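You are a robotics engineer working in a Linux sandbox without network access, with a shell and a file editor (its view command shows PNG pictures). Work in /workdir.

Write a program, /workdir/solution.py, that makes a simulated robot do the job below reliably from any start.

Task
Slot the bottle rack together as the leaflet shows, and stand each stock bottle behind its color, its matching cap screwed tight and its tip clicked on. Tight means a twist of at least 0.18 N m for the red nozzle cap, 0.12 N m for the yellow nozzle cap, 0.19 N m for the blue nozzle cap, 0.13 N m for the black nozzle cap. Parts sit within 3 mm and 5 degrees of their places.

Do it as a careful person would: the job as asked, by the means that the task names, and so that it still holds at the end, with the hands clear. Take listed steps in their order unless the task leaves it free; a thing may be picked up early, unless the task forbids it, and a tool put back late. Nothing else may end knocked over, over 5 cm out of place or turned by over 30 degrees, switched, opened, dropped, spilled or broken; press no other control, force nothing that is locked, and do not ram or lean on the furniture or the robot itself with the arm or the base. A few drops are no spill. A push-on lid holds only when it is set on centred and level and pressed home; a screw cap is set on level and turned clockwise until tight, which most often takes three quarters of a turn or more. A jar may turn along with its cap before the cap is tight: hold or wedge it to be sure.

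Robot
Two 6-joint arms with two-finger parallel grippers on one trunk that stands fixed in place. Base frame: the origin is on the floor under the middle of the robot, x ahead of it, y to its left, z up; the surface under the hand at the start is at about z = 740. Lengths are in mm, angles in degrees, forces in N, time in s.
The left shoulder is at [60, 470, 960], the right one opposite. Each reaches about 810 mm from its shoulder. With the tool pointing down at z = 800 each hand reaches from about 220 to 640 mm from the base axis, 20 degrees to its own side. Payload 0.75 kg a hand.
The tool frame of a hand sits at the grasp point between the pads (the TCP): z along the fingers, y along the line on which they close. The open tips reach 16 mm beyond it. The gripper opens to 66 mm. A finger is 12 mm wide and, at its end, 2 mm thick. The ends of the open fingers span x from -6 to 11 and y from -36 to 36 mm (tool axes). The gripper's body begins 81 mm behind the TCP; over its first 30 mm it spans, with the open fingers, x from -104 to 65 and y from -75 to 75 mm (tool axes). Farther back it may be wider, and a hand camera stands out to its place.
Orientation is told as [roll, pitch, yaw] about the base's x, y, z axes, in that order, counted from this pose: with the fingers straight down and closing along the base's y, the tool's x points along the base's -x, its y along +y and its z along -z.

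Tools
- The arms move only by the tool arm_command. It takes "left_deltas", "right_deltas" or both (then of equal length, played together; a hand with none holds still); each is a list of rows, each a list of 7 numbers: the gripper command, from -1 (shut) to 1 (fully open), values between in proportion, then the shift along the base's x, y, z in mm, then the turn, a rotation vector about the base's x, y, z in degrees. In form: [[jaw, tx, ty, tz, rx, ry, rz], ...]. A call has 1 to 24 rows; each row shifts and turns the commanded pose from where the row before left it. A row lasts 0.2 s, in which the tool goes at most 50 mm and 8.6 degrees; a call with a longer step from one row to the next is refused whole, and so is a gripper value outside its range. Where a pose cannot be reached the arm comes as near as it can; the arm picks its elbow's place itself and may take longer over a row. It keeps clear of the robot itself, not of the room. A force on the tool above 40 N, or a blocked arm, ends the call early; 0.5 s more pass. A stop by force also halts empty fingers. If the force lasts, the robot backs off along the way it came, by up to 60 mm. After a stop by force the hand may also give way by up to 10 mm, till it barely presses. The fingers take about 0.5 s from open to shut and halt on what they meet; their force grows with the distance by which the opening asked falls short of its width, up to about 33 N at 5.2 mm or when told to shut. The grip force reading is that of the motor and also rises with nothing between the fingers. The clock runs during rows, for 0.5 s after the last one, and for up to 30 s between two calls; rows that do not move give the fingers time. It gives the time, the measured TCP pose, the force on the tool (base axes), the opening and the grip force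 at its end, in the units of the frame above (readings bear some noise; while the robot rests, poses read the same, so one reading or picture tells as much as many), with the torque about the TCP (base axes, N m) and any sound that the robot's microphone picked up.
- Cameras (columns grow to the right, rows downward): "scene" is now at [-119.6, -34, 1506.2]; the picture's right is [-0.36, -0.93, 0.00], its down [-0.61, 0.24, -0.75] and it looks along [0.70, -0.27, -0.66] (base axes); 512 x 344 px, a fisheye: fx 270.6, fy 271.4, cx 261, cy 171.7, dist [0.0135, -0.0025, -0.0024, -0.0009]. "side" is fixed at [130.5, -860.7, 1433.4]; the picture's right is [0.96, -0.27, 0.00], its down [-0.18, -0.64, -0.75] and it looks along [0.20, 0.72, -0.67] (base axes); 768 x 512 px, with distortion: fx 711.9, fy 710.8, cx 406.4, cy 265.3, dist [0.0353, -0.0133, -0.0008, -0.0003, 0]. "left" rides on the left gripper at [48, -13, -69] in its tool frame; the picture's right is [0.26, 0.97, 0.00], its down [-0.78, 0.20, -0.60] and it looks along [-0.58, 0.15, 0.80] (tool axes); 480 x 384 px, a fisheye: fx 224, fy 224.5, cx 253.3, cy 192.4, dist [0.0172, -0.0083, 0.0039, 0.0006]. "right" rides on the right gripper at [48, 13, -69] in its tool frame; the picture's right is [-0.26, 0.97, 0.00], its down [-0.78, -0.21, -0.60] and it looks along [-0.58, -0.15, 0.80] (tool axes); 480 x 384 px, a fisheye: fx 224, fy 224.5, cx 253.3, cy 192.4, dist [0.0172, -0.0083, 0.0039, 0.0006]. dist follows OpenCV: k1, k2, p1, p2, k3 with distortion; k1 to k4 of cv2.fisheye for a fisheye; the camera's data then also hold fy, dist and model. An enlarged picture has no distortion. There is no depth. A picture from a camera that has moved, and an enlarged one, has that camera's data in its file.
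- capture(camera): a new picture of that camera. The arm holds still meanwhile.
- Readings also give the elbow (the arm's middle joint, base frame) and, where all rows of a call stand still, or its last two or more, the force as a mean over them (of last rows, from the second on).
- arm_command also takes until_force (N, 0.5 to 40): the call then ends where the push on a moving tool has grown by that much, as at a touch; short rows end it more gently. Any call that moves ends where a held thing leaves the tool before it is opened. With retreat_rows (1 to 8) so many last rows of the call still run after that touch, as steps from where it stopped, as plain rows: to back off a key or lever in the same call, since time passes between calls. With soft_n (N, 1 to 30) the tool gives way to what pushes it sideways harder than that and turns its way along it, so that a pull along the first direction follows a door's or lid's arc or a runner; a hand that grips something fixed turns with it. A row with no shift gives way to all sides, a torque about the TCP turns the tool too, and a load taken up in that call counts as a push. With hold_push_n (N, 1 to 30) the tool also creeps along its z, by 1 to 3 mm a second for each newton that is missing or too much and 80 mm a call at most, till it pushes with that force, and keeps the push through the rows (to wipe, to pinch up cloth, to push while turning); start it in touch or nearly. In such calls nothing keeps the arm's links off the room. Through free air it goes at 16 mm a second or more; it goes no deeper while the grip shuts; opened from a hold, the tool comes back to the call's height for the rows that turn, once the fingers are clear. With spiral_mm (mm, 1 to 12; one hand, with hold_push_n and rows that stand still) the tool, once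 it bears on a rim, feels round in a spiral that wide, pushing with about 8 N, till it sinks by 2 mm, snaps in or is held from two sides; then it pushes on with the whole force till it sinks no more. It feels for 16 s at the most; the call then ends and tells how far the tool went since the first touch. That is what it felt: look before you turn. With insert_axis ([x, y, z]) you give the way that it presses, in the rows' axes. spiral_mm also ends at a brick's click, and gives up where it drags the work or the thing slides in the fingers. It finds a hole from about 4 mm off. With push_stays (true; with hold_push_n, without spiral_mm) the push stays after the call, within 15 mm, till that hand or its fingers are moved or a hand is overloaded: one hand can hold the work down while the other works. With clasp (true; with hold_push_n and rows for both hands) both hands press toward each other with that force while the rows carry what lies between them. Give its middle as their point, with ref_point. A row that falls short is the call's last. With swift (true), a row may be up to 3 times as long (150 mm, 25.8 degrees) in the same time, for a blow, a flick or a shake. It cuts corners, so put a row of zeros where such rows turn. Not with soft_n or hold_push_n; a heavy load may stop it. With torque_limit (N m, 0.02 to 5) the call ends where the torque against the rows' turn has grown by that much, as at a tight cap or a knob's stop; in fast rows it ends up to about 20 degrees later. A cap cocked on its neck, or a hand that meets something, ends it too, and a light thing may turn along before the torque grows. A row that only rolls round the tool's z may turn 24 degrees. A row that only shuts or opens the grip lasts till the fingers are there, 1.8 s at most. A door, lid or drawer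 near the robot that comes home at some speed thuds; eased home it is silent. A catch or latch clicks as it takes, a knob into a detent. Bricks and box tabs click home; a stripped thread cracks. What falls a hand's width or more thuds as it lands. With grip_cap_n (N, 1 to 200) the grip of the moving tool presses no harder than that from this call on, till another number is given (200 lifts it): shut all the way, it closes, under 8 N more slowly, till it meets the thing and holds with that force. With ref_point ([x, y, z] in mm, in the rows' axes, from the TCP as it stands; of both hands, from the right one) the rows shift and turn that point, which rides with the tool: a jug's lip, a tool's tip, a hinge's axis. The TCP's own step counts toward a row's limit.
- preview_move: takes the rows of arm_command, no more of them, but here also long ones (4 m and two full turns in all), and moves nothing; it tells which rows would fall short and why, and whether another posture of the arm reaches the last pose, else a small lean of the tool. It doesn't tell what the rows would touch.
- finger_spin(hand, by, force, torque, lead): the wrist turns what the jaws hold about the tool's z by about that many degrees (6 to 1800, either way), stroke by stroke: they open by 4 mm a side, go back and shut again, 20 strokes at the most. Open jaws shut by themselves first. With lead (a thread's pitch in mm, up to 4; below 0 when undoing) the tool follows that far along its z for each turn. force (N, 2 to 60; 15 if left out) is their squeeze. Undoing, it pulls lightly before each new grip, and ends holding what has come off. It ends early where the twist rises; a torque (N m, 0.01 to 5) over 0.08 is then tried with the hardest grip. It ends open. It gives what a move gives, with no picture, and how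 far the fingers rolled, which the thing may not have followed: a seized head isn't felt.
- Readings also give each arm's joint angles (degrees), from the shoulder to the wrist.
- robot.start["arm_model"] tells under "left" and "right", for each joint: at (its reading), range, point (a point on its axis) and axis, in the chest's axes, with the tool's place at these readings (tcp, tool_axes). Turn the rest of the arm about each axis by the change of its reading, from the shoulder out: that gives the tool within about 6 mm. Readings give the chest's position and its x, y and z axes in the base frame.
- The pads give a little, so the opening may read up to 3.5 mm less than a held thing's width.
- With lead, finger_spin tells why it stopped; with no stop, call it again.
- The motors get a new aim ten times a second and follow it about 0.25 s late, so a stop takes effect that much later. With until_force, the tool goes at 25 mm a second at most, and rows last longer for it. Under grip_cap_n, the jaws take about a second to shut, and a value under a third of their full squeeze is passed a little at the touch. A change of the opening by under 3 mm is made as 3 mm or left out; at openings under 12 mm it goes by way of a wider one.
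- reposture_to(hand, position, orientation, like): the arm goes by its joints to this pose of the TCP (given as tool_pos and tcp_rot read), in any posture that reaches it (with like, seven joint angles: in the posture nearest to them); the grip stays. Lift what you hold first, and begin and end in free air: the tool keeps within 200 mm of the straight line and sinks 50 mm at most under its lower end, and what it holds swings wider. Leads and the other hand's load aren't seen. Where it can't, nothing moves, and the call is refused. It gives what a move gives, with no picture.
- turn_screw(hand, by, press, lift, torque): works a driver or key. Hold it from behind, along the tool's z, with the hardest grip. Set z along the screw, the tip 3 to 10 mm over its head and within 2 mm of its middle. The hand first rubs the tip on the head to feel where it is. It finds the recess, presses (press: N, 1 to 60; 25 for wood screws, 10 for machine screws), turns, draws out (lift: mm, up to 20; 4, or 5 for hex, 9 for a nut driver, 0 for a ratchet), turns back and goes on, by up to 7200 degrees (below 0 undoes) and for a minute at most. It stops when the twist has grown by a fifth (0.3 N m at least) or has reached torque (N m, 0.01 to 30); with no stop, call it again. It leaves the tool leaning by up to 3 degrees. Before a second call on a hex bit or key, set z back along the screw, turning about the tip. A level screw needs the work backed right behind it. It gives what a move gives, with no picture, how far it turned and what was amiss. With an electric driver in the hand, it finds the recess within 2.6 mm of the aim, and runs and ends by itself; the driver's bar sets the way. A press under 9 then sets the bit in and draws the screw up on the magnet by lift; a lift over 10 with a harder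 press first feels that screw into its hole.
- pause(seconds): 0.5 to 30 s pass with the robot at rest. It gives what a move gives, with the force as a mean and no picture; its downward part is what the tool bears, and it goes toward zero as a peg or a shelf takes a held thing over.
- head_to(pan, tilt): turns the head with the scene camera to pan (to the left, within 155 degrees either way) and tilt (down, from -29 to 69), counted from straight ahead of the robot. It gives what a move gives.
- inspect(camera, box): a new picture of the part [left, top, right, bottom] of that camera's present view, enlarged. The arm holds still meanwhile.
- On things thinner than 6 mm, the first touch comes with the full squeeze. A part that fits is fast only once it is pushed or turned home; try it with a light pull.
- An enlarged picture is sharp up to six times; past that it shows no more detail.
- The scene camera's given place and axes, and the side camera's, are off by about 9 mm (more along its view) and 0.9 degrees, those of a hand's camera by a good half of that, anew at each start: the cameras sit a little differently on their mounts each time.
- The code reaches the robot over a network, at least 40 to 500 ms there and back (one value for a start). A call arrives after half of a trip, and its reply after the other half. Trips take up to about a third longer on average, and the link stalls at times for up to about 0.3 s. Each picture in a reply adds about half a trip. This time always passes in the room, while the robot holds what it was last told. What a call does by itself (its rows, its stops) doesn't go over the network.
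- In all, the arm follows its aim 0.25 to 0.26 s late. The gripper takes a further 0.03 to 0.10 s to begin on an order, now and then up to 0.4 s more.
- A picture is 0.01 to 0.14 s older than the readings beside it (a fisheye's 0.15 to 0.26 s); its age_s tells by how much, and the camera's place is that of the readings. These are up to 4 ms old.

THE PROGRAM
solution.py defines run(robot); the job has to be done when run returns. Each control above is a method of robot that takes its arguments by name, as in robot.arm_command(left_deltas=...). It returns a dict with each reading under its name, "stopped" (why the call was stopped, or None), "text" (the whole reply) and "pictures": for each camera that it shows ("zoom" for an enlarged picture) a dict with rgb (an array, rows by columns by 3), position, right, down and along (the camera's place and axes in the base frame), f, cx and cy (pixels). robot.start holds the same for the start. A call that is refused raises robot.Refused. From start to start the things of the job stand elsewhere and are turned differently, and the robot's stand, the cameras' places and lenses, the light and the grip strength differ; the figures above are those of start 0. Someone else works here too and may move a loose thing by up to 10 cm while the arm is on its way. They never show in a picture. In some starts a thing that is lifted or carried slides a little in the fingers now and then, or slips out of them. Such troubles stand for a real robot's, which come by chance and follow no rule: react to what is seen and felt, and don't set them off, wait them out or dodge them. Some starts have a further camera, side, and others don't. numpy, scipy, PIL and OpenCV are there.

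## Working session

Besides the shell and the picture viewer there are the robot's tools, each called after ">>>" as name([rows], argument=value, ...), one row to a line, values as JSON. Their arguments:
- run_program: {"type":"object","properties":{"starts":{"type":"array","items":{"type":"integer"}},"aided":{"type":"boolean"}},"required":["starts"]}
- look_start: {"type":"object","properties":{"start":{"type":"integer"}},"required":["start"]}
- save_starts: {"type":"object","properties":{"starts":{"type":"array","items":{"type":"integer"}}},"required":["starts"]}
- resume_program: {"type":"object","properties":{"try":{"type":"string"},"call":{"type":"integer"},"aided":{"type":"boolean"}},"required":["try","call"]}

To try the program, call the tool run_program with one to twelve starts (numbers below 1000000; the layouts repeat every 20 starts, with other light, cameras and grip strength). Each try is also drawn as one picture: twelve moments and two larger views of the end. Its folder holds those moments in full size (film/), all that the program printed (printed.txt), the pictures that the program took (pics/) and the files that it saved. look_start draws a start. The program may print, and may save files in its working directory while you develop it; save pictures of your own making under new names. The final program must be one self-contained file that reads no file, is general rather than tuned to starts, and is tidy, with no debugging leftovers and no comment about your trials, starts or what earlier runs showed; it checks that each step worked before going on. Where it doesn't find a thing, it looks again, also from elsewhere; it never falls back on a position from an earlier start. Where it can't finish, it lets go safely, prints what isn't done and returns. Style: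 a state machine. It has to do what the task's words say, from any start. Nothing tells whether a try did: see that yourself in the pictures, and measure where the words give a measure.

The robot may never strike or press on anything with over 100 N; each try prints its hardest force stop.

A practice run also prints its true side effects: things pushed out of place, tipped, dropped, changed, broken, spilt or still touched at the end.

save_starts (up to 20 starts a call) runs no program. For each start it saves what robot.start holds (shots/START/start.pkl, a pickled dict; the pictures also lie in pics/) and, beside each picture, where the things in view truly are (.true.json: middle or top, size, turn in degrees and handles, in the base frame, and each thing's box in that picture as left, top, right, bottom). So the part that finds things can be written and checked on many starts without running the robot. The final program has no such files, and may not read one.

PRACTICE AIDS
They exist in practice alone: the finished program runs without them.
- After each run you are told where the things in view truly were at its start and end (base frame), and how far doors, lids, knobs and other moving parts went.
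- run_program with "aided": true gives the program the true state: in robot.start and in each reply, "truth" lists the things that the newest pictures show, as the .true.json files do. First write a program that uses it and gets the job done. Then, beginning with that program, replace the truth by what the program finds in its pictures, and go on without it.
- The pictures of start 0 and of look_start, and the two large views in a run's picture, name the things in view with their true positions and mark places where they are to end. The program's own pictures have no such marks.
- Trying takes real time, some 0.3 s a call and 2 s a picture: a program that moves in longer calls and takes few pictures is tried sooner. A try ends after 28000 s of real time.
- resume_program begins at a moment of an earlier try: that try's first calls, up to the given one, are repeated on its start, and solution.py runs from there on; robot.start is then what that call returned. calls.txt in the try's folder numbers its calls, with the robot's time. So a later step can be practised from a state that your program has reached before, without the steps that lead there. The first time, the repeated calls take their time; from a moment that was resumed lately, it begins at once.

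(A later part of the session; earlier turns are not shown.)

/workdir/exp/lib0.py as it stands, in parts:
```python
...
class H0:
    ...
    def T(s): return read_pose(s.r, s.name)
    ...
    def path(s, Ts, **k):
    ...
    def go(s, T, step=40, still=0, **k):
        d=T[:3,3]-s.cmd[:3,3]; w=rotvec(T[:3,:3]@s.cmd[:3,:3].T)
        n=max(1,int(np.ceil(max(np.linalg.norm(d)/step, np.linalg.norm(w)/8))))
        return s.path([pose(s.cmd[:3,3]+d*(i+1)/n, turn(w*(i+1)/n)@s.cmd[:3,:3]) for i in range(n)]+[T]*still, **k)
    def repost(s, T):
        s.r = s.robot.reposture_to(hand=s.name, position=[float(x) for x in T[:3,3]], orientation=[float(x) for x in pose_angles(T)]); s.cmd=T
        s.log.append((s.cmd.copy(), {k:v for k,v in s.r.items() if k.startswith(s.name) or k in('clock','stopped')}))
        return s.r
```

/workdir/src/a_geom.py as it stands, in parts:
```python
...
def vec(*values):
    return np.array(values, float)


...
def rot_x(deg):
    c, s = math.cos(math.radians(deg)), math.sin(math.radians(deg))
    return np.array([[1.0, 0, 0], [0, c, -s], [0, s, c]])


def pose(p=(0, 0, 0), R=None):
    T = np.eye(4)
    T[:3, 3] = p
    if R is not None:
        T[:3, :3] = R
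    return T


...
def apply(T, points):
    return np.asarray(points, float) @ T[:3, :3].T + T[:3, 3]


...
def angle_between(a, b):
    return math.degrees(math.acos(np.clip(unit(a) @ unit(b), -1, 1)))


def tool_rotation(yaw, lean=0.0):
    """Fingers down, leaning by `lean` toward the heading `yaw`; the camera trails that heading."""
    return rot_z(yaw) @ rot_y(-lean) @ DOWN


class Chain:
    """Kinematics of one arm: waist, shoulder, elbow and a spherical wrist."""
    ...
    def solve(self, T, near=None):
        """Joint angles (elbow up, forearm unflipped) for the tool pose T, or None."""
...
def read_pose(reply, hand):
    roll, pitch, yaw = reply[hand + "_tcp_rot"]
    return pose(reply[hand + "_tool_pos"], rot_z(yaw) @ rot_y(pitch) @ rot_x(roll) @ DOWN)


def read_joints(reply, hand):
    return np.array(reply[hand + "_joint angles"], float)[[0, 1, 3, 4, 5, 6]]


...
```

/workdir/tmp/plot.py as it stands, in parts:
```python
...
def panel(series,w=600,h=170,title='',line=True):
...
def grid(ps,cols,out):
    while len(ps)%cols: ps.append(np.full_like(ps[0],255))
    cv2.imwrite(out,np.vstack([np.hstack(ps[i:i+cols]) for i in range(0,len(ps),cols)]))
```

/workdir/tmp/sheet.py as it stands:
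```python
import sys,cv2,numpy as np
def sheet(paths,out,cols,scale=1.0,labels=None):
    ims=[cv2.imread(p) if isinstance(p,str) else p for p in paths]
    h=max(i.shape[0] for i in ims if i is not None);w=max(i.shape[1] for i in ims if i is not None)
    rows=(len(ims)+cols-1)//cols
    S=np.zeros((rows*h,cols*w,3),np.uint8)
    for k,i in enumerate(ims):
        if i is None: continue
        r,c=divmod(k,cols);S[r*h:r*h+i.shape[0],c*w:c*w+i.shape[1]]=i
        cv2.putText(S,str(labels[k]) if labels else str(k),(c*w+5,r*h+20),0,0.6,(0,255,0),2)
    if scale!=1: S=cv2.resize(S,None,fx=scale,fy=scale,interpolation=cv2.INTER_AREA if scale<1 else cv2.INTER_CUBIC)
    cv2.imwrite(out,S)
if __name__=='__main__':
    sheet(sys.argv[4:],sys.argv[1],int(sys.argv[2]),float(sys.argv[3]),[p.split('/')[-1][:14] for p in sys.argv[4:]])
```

>>> run_program(starts=[6,26])

```text
start 6: the program ran to its end; ended at 104 s after 112 calls; force stops 0; side effects: none; picture: runs/006_start6/film.png
truly, at the start (base frame, mm): bottle rack base middle [372.0, 121.0, 771.0], turned 81.0 degrees; labeled front rail middle [451.0, 528.0, 773.0], turned -1.0 degrees; slotted divider middle [374.0, 459.0, 774.0], turned -91.0 degrees; slotted divider middle [373.0, 404.0, 774.0], turned -91.0 degrees; slotted divider middle [372.0, 349.0, 774.0], turned -91.0 degrees; slotted divider middle [524.0, 432.0, 774.0], turned -91.0 degrees; slotted divider middle [523.0, 377.0, 774.0], turned -91.0 degrees; red stock bottle middle [574.0, -116.0, 801.0], turned -90.0 degrees; yellow stock bottle middle [472.0, -115.0, 801.0], turned -120.0 degrees; blue stock bottle middle [574.0, -216.0, 801.0], turned -90.0 degrees; black stock bottle middle [478.0, -196.0, 801.0],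 turned 8.0 degrees; red nozzle cap middle [394.0, -135.0, 765.0], turned -90.0 degrees; red nozzle tip middle [314.0, -254.0, 757.0], turned -90.0 degrees; yellow nozzle cap middle [394.0, -255.0, 765.0], turned -90.0 degrees; yellow nozzle tip middle [314.0, -194.0, 757.0], turned -90.0 degrees; blue nozzle cap middle [395.0, -75.0, 765.0], turned -90.0 degrees
truly, at the end (base frame, mm): bottle rack base middle [372.0, 121.0, 771.0], turned 81.0 degrees; labeled front rail middle [451.0, 528.0, 773.0], turned -1.0 degrees; slotted divider middle [374.0, 459.0, 774.0], turned -91.0 degrees; slotted divider middle [373.0, 404.0, 774.0], turned -91.0 degrees; slotted divider middle [372.0, 349.0, 774.0], turned -91.0 degrees; slotted divider middle [524.0, 432.0, 774.0], turned -91.0 degrees; slotted divider middle [523.0, 377.0, 774.0], turned -91.0 degrees; red stock bottle middle [574.0, -116.0, 801.0], turned -90.0 degrees; yellow stock bottle middle [472.0, -115.0, 801.0], turned -120.0 degrees; blue stock bottle middle [574.0, -216.0, 801.0], turned -90.0 degrees; black stock bottle middle [478.0, -196.0, 801.0], turned 8.0 degrees; red nozzle cap middle [394.0, -135.0, 765.0], turned -90.0 degrees; red nozzle tip middle [314.0, -254.0, 757.0], turned -90.0 degrees; yellow nozzle cap middle [394.0, -255.0, 765.0], turned -90.0 degrees; yellow nozzle tip middle [314.0, -194.0, 757.0], turned -90.0 degrees; blue nozzle cap middle [395.0, -75.0, 765.0], turned -90.0 degrees

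start 26: the program ran to its end; ended at 105 s after 112 calls; force stops 0; side effects: none; picture: runs/006_start26/film.png
truly, at the start (base frame, mm): bottle rack base middle [372.0, 121.0, 771.0], turned 81.0 degrees; labeled front rail middle [451.0, 528.0, 773.0], turned -1.0 degrees; slotted divider middle [374.0, 459.0, 774.0], turned -91.0 degrees; slotted divider middle [373.0, 404.0, 774.0], turned -91.0 degrees; slotted divider middle [372.0, 349.0, 774.0], turned -91.0 degrees; slotted divider middle [524.0, 432.0, 774.0], turned -91.0 degrees; slotted divider middle [523.0, 377.0, 774.0], turned -91.0 degrees; red stock bottle middle [574.0, -116.0, 801.0], turned -90.0 degrees; yellow stock bottle middle [472.0, -115.0, 801.0], turned -120.0 degrees; blue stock bottle middle [574.0, -216.0, 801.0], turned -90.0 degrees; black stock bottle middle [478.0, -196.0, 801.0], turned 8.0 degrees; red nozzle cap middle [394.0, -135.0, 765.0], turned -90.0 degrees; red nozzle tip middle [314.0, -254.0, 757.0], turned -90.0 degrees; yellow nozzle cap middle [394.0, -255.0, 765.0], turned -90.0 degrees; yellow nozzle tip middle [314.0, -194.0, 757.0], turned -90.0 degrees; blue nozzle cap middle [395.0, -75.0, 765.0], turned -90.0 degrees
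truly, at the end (base frame, mm): bottle rack base middle [372.0, 121.0, 771.0], turned 81.0 degrees; labeled front rail middle [451.0, 528.0, 773.0], turned -1.0 degrees; slotted divider middle [374.0, 459.0, 774.0], turned -91.0 degrees; slotted divider middle [373.0, 404.0, 774.0], turned -91.0 degrees; slotted divider middle [372.0, 349.0, 774.0], turned -91.0 degrees; slotted divider middle [524.0, 432.0, 774.0], turned -91.0 degrees; slotted divider middle [523.0, 377.0, 774.0], turned -91.0 degrees; red stock bottle middle [574.0, -116.0, 801.0], turned -90.0 degrees; yellow stock bottle middle [472.0, -115.0, 801.0], turned -120.0 degrees; blue stock bottle middle [574.0, -216.0, 801.0], turned -90.0 degrees; black stock bottle middle [478.0, -196.0, 801.0], turned 8.0 degrees; red nozzle cap middle [394.0, -135.0, 765.0], turned -90.0 degrees; red nozzle tip middle [314.0, -254.0, 757.0], turned -90.0 degrees; yellow nozzle cap middle [394.0, -255.0, 765.0], turned -90.0 degrees; yellow nozzle tip middle [314.0, -194.0, 757.0], turned -90.0 degrees; blue nozzle cap middle [395.0, -75.0, 765.0], turned -90.0 degrees
```

```bash
cd /workdir; cat > tmp/id2.py <<'E'
exec(open('/workdir/src/a_geom.py').read())
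import pickle,sys,glob; sys.path.insert(0,'/workdir/tmp')
from plot import *
s=pickle.load(open('/workdir/shots/6/start.pkl','rb')); ch=Chain(s['arm_model']['left'],vec(0,0,960))
D=[]
for f in sys.argv[1:]:
    Ll=pickle.load(open(f,'rb'))
    C=np.array([ch.solve(c) for c,r in Ll]); Q=np.array([read_joints(r,'left') for c,r in Ll]);D.append(Q)
grid([panel([C[:,j]]+[Q[:,j] for Q in D],1200,150) for j in range(6)],1,'/workdir/tmp/s1.png')
E
python3 tmp/id2.py runs/*/e2.pkl
```

```text
(no output)
```

View /workdir/tmp/s1.png

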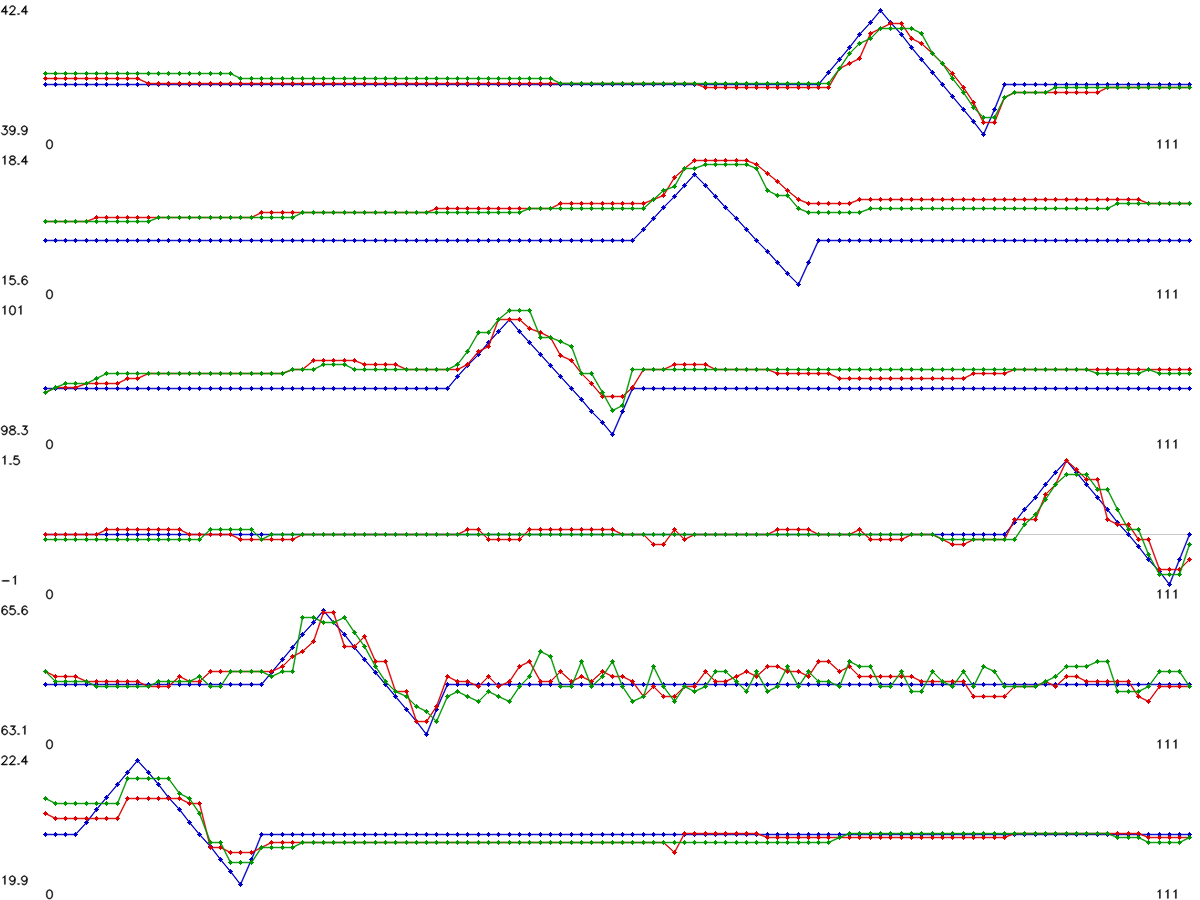

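```bash
cd /workdir; cat > exp/e3.py <<'E'
def run(robot):
    print(time.time())
    L=H0(robot,'left'); R=H0(robot,'right'); shots=[]
    def shot(cam, tag, h, box=None):
        p=robot.capture(camera=cam)['pictures'][cam] if box is None else robot.inspect(camera=cam,box=[int(b) for b in box])['pictures']['zoom']
        shots.append((tag,cam,p,dict(h.r,pictures=None)))
    def zoom_on(cam,P,size,tag,h):
        p=robot.start['pictures'][cam]; d=np.array([p['right'],p['down'],p['along']])@(np.array(P)-p['position'])
        u,v=p['cx']+p['f']*d[0]/d[2],p['cy']+p['f']*d[1]/d[2]; s=p['f']*size/d[2]/2
        shot(cam,tag,h,[u-1.5*s,v-s,u+1.5*s,v+s])
    R.repost(pose((330,-300,950),tool_rotation(0)))
    L.repost(pose((330,300,980),tool_rotation(-20)))
    for jaw in [1,0.3,-0.4,-1]:
        L.jaw=jaw; L.path([L.cmd]*5); shot('left','jaw%g'%jaw,L); print(jaw,L.r['left_opening'],L.r['left_grip_force'])
        if jaw in (1,-1): shot('left','z',L,[130,70,370,310])
    p=robot.start['pictures']['side']; a=np.array(p['along'])
    L.jaw=0.0
    # broadside views for the side camera
    P=vec(330,400,950)
    L.go(pose(P,rot_x(-40)@tool_rotation(0)),still=3); zoom_on('side',P-50*L.cmd[:3,2],190,'sideA',L)
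    L.go(pose(P,rot_x(-40)@tool_rotation(-90)),still=3); zoom_on('side',P-50*L.cmd[:3,2],190,'sideB',L)
    L.jaw=1
    L.go(pose(P,rot_x(-40)@tool_rotation(90)),still=3); zoom_on('side',P-50*L.cmd[:3,2],190,'sideC',L)
    L.jaw=-1
    L.go(pose(P,rot_x(-40)@tool_rotation(90)),still=4); zoom_on('side',P-20*L.cmd[:3,2],110,'sideD',L)
    pickle.dump(shots,open('e3.pkl','wb')); print(time.time())
E
cat src/a_geom.py exp/lib0.py exp/e3.py > solution.py
```

```text
(no output)
```

>>> run_program(starts=[6])

```text
start 6: the program ran to its end; ended at 30 s after 21 calls; force stops 0; side effects: none; picture: runs/007_start6/film.png
truly, at the start (base frame, mm): bottle rack base middle [372.0, 121.0, 771.0], turned 81.0 degrees; labeled front rail middle [451.0, 528.0, 773.0], turned -1.0 degrees; slotted divider middle [374.0, 459.0, 774.0], turned -91.0 degrees; slotted divider middle [373.0, 404.0, 774.0], turned -91.0 degrees; slotted divider middle [372.0, 349.0, 774.0], turned -91.0 degrees; slotted divider middle [524.0, 432.0, 774.0], turned -91.0 degrees; slotted divider middle [523.0, 377.0, 774.0], turned -91.0 degrees; red stock bottle middle [574.0, -116.0, 801.0], turned -90.0 degrees; yellow stock bottle middle [472.0, -115.0, 801.0], turned -120.0 degrees; blue stock bottle middle [574.0, -216.0, 801.0], turned -90.0 degrees; black stock bottle middle [478.0, -196.0, 801.0], turned 8.0 degrees; red nozzle cap middle [394.0, -135.0, 765.0], turned -90.0 degrees; red nozzle tip middle [314.0, -254.0, 757.0], turned -90.0 degrees; yellow nozzle cap middle [394.0, -255.0, 765.0], turned -90.0 degrees; yellow nozzle tip middle [314.0, -194.0, 757.0], turned -90.0 degrees; blue nozzle cap middle [395.0, -75.0, 765.0], turned -90.0 degrees
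truly, at the end (base frame, mm): bottle rack base middle [372.0, 121.0, 771.0], turned 81.0 degrees; labeled front rail middle [451.0, 528.0, 773.0], turned -1.0 degrees; slotted divider middle [374.0, 459.0, 774.0], turned -91.0 degrees; slotted divider middle [373.0, 404.0, 774.0], turned -91.0 degrees; slotted divider middle [372.0, 349.0, 774.0], turned -91.0 degrees; slotted divider middle [524.0, 432.0, 774.0], turned -91.0 degrees; slotted divider middle [523.0, 377.0, 774.0], turned -91.0 degrees; red stock bottle middle [574.0, -116.0, 801.0], turned -90.0 degrees; yellow stock bottle middle [472.0, -115.0, 801.0], turned -120.0 degrees; blue stock bottle middle [574.0, -216.0, 801.0], turned -90.0 degrees; black stock bottle middle [478.0, -196.0, 801.0], turned 8.0 degrees; red nozzle cap middle [394.0, -135.0, 765.0], turned -90.0 degrees; red nozzle tip middle [314.0, -254.0, 757.0], turned -90.0 degrees; yellow nozzle cap middle [394.0, -255.0, 765.0], turned -90.0 degrees; yellow nozzle tip middle [314.0, -194.0, 757.0], turned -90.0 degrees; blue nozzle cap middle [395.0, -75.0, 765.0], turned -90.0 degrees
1798171897.9143896
1 65.9 0.0
0.3 42.9 0.0
-0.4 19.8 0.0
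-1 0.0 22.3
1798171923.9897296
```

```bash
cd /workdir; P=runs/007_start6/pics; ls $P | grep png | tr '\n' ' '; python3 - <<'E'
import pickle,sys,cv2,numpy as np; sys.path.insert(0,'/workdir/tmp')
from sheet import sheet
S=pickle.load(open('/workdir/runs/007_start6/e3.pkl','rb'))
g=lambda im:(255*(im[:,:,::-1]/255.)**0.6).astype(np.uint8)
sheet([g(p['rgb']) for t,c,p,r in S[6:]],'/workdir/tmp/s1.png',2,1,[t for t,c,p,r in S[6:]])
sheet([g(p['rgb']) for t,c,p,r in S[:6]],'/workdir/tmp/s2.png',3,1,[t for t,c,p,r in S[:6]])
E
```

```text
000_left.png 000_right.png 000_scene.png 000_side.png 005_left.png 006_zoom.png 008_left.png 010_left.png 013_left.png 014_zoom.png 017_zoom.png 019_zoom.png 023_zoom.png 025_zoom.png 
```

View /workdir/tmp/s1.png

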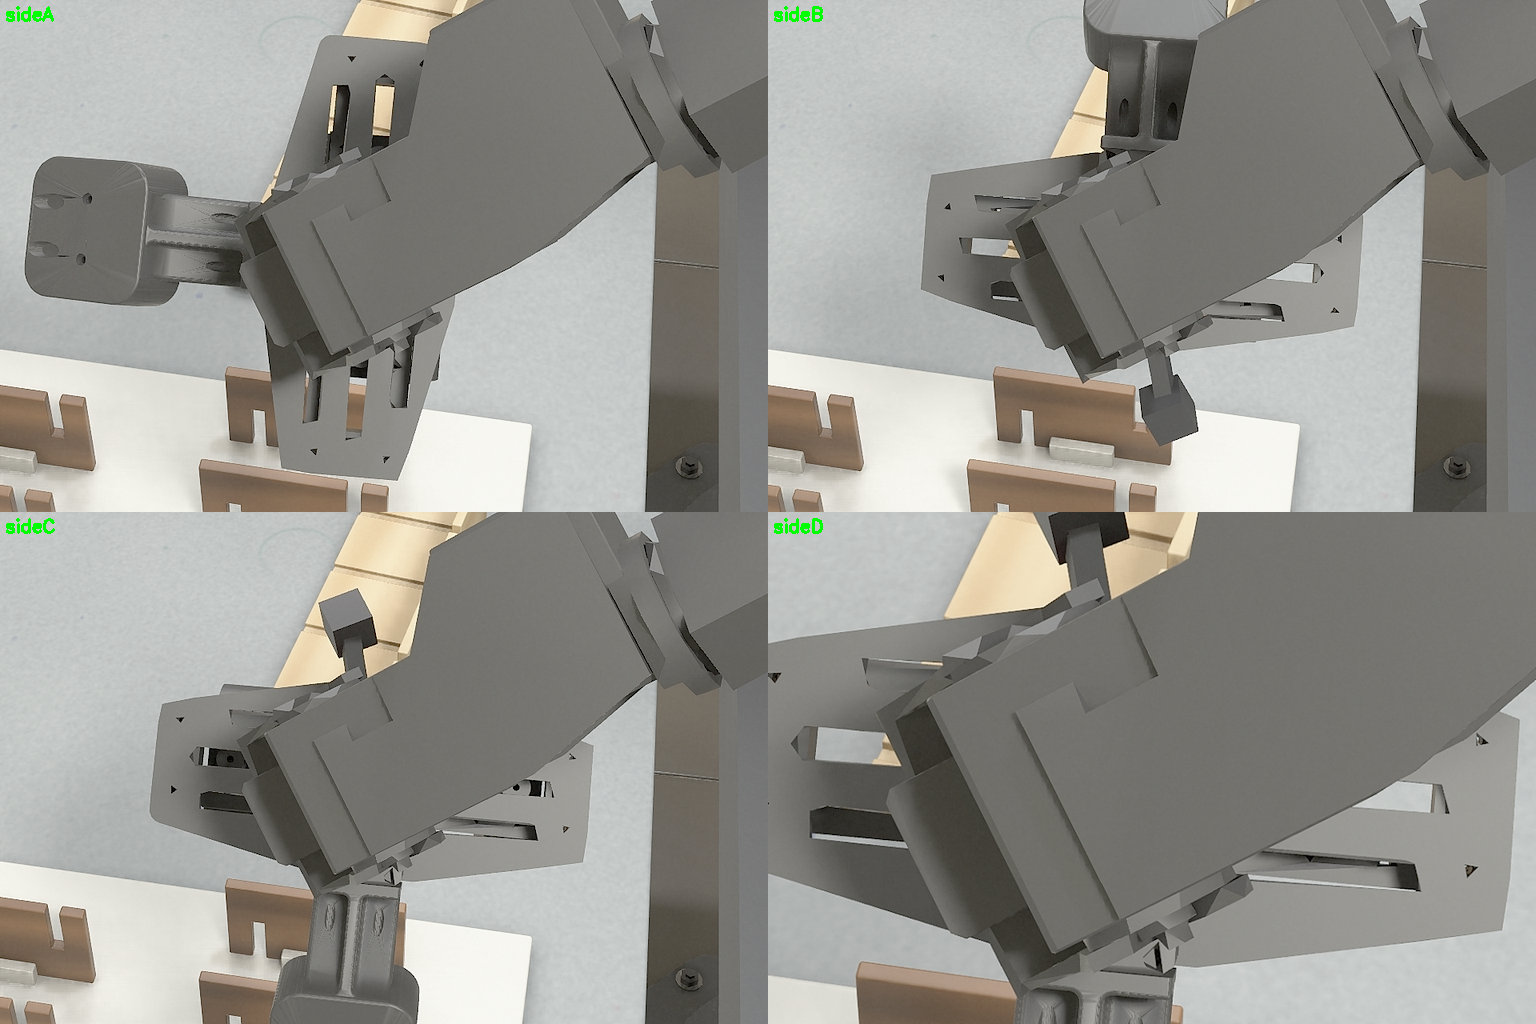

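View /workdir/tmp/s2.png

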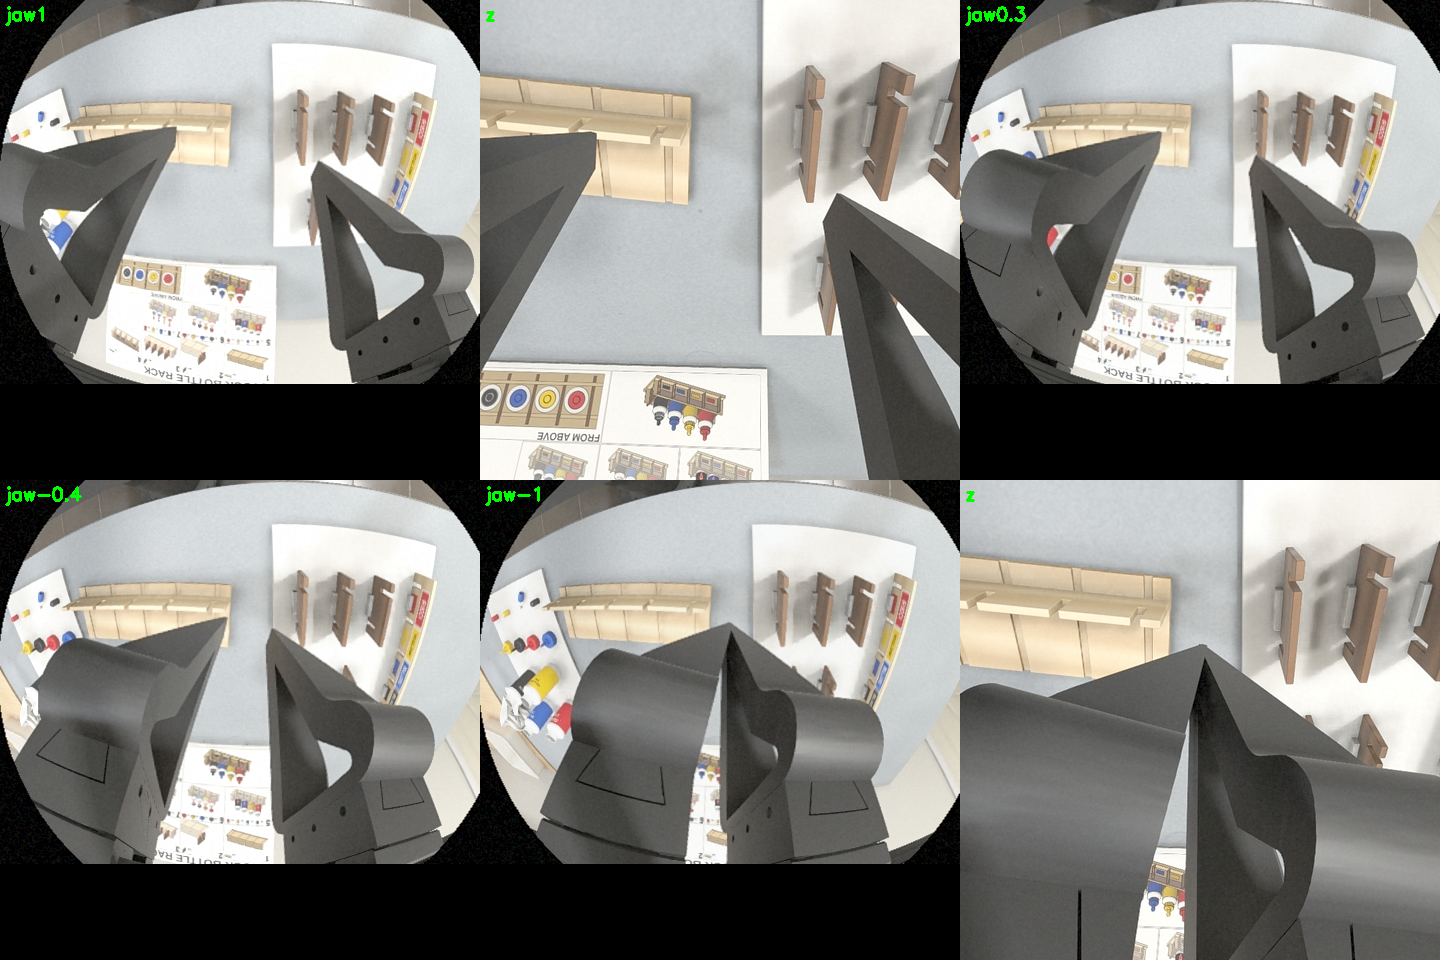

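```bash
cd /workdir; python3 - <<'E'
s=open('exp/e3.py').read()
s=s.replace('rot_x(-40)','rot_x(42)').replace('P=vec(330,400,950)','P=vec(380,400,950)').replace("for jaw in [1,0.3,-0.4,-1]:","for jaw in []:")
open('exp/e3.py','w').write(s)
E
cat src/a_geom.py exp/lib0.py exp/e3.py > solution.py
```

```text
(no output)
```

>>> run_program(starts=[6])

```text
start 6: the program ran to its end; ended at 20 s after 11 calls; force stops 0; side effects: none; picture: runs/008_start6/film.png
truly, at the start (base frame, mm): bottle rack base middle [372.0, 121.0, 771.0], turned 81.0 degrees; labeled front rail middle [451.0, 528.0, 773.0], turned -1.0 degrees; slotted divider middle [374.0, 459.0, 774.0], turned -91.0 degrees; slotted divider middle [373.0, 404.0, 774.0], turned -91.0 degrees; slotted divider middle [372.0, 349.0, 774.0], turned -91.0 degrees; slotted divider middle [524.0, 432.0, 774.0], turned -91.0 degrees; slotted divider middle [523.0, 377.0, 774.0], turned -91.0 degrees; red stock bottle middle [574.0, -116.0, 801.0], turned -90.0 degrees; yellow stock bottle middle [472.0, -115.0, 801.0], turned -120.0 degrees; blue stock bottle middle [574.0, -216.0, 801.0], turned -90.0 degrees; black stock bottle middle [478.0, -196.0, 801.0], turned 8.0 degrees; red nozzle cap middle [394.0, -135.0, 765.0], turned -90.0 degrees; red nozzle tip middle [314.0, -254.0, 757.0], turned -90.0 degrees; yellow nozzle cap middle [394.0, -255.0, 765.0], turned -90.0 degrees; yellow nozzle tip middle [314.0, -194.0, 757.0], turned -90.0 degrees; blue nozzle cap middle [395.0, -75.0, 765.0], turned -90.0 degrees
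truly, at the end (base frame, mm): bottle rack base middle [372.0, 121.0, 771.0], turned 81.0 degrees; labeled front rail middle [451.0, 528.0, 773.0], turned -1.0 degrees; slotted divider middle [374.0, 459.0, 774.0], turned -91.0 degrees; slotted divider middle [373.0, 404.0, 774.0], turned -91.0 degrees; slotted divider middle [372.0, 349.0, 774.0], turned -91.0 degrees; slotted divider middle [524.0, 432.0, 774.0], turned -91.0 degrees; slotted divider middle [523.0, 377.0, 774.0], turned -91.0 degrees; red stock bottle middle [574.0, -116.0, 801.0], turned -90.0 degrees; yellow stock bottle middle [472.0, -115.0, 801.0], turned -120.0 degrees; blue stock bottle middle [574.0, -216.0, 801.0], turned -90.0 degrees; black stock bottle middle [478.0, -196.0, 801.0], turned 8.0 degrees; red nozzle cap middle [394.0, -135.0, 765.0], turned -90.0 degrees; red nozzle tip middle [314.0, -254.0, 757.0], turned -90.0 degrees; yellow nozzle cap middle [394.0, -255.0, 765.0], turned -90.0 degrees; yellow nozzle tip middle [314.0, -194.0, 757.0], turned -90.0 degrees; blue nozzle cap middle [395.0, -75.0, 765.0], turned -90.0 degrees
1798171989.3020902
1798172003.9262443
```

```bash
cd /workdir; python3 - <<'E'
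import pickle,sys,cv2,numpy as np; sys.path.insert(0,'/workdir/tmp')
from sheet import sheet
exec(open('/workdir/src/a_geom.py').read())
S=pickle.load(open('/workdir/runs/008_start6/e3.pkl','rb'))
g=lambda im:(255*(im[:,:,::-1]/255.)**0.6).astype(np.uint8)
out=[]
for t,c,p,r in S:
    im=g(p['rgb']).copy(); T=read_pose(r,'left'); A=np.array([p['right'],p['down'],p['along']])
    def pr(P):
        d=A@(apply(T,P)-p['position']); return (int(p['cx']+p['f']*d[0]/d[2]),int(p['cy']+p['f']*d[1]/d[2]))
    for z in range(-80,21,20):
        for k in range(-60,61,20):
            cv2.circle(im,pr((k,0,z) if t=='sideA' else (0,k,z)),2,(0,0,255) if k==0 and z==0 else (0,255,0),-1)
    out.append(im); print(t,r['left_opening'],angle_between(T[:3,2],T[:3,3]-p['position']))
sheet(out,'/workdir/tmp/s1.png',2,1,[t for t,c,p,r in S])
E
```

```text
sideA 33.0 84.51111117243576
sideB 33.0 84.65768634628333
sideC 65.9 84.65724451301284
sideD 0.0 84.67776016430528
```

View /workdir/tmp/s1.png

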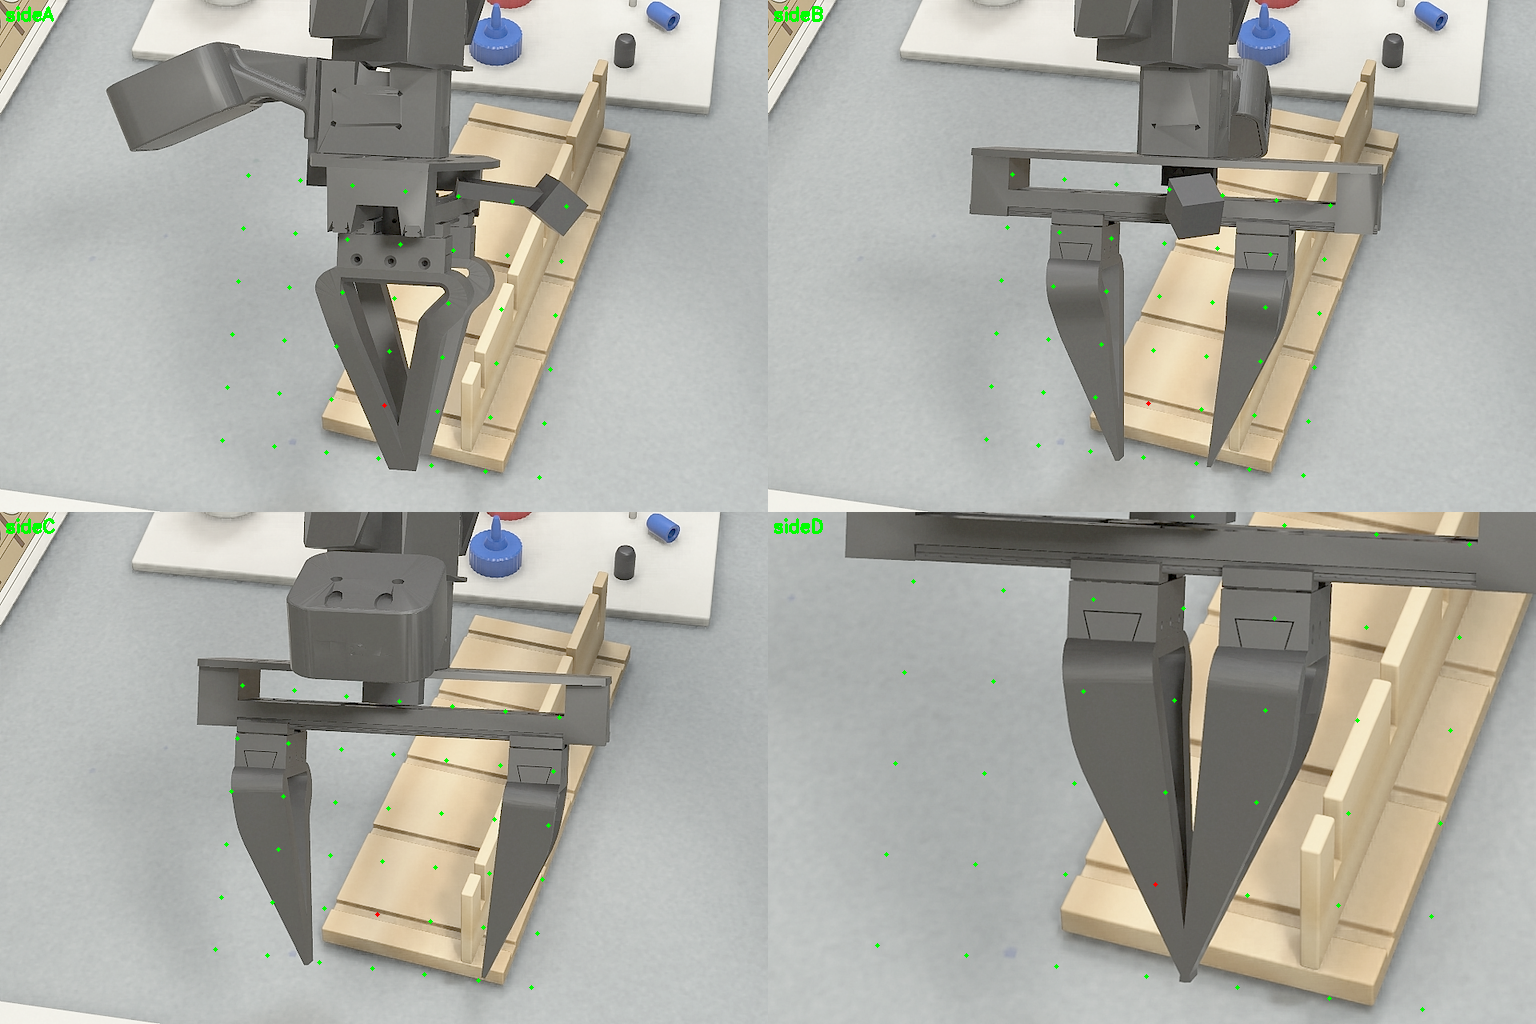

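```bash
cd /workdir; python3 - <<'E'
import pickle,sys,cv2,numpy as np; sys.path.insert(0,'/workdir/tmp')
from sheet import sheet
Ll,Rl,shots=pickle.load(open('/workdir/runs/005_start6/e1.pkl','rb'))
sel=[12,13,16,18,20,22,23,24,25,26,28,29]
sheet([cv2.resize(shots[i][2]['rgb'][:,:,::-1],(480,384)) if shots[i][2]['rgb'].shape[0]==384 else shots[i][2]['rgb'][:384,:,::-1] for i in sel],'/workdir/tmp/s2.png',4,1,[shots[i][0] for i in sel])
def mode(im):
    x=np.log(im.reshape(-1,3).astype(float)+4); L=x.mean(1); a=x[:,0]-x[:,1]; b=x[:,2]-x[:,1]
    m=(L>4.4)&(L<5.4)&(abs(a)<.3)&(abs(b)<.3)&(b-a>0.03)
    return np.round([np.median(a[m]),np.median(b[m]),np.exp(np.median(L[m]))],3)
print([ (t,list(map(float,mode(p['rgb'])))) for t,h,p,r in shots[::2]])
E
```

```text
[('b1', [-0.034, 0.011, 180.621]), ('b2', [-0.036, 0.014, 201.291]), ('b3', [-0.036, 0.015, 186.308]), ('b4', [-0.036, 0.015, 194.295]), ('b5', [-0.037, 0.013, 158.645]), ('b6', [-0.035, 0.014, 197.637]), ('d1', [-0.035, 0.01, 177.636]), ('d2', [-0.038, 0.012, 185.304]), ('d3', [-0.038, 0.0, 156.972]), ('d4', [-0.036, 0.0, 167.974]), ('c1', [-0.03, 0.006, 163.314]), ('c2', [-0.031, 0.006, 162.986]), ('c3', [-0.031, 0.006, 151.653]), ('c4', [-0.03, 0.006, 165.314]), ('c5', [-0.032, 0.006, 143.643])]
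```

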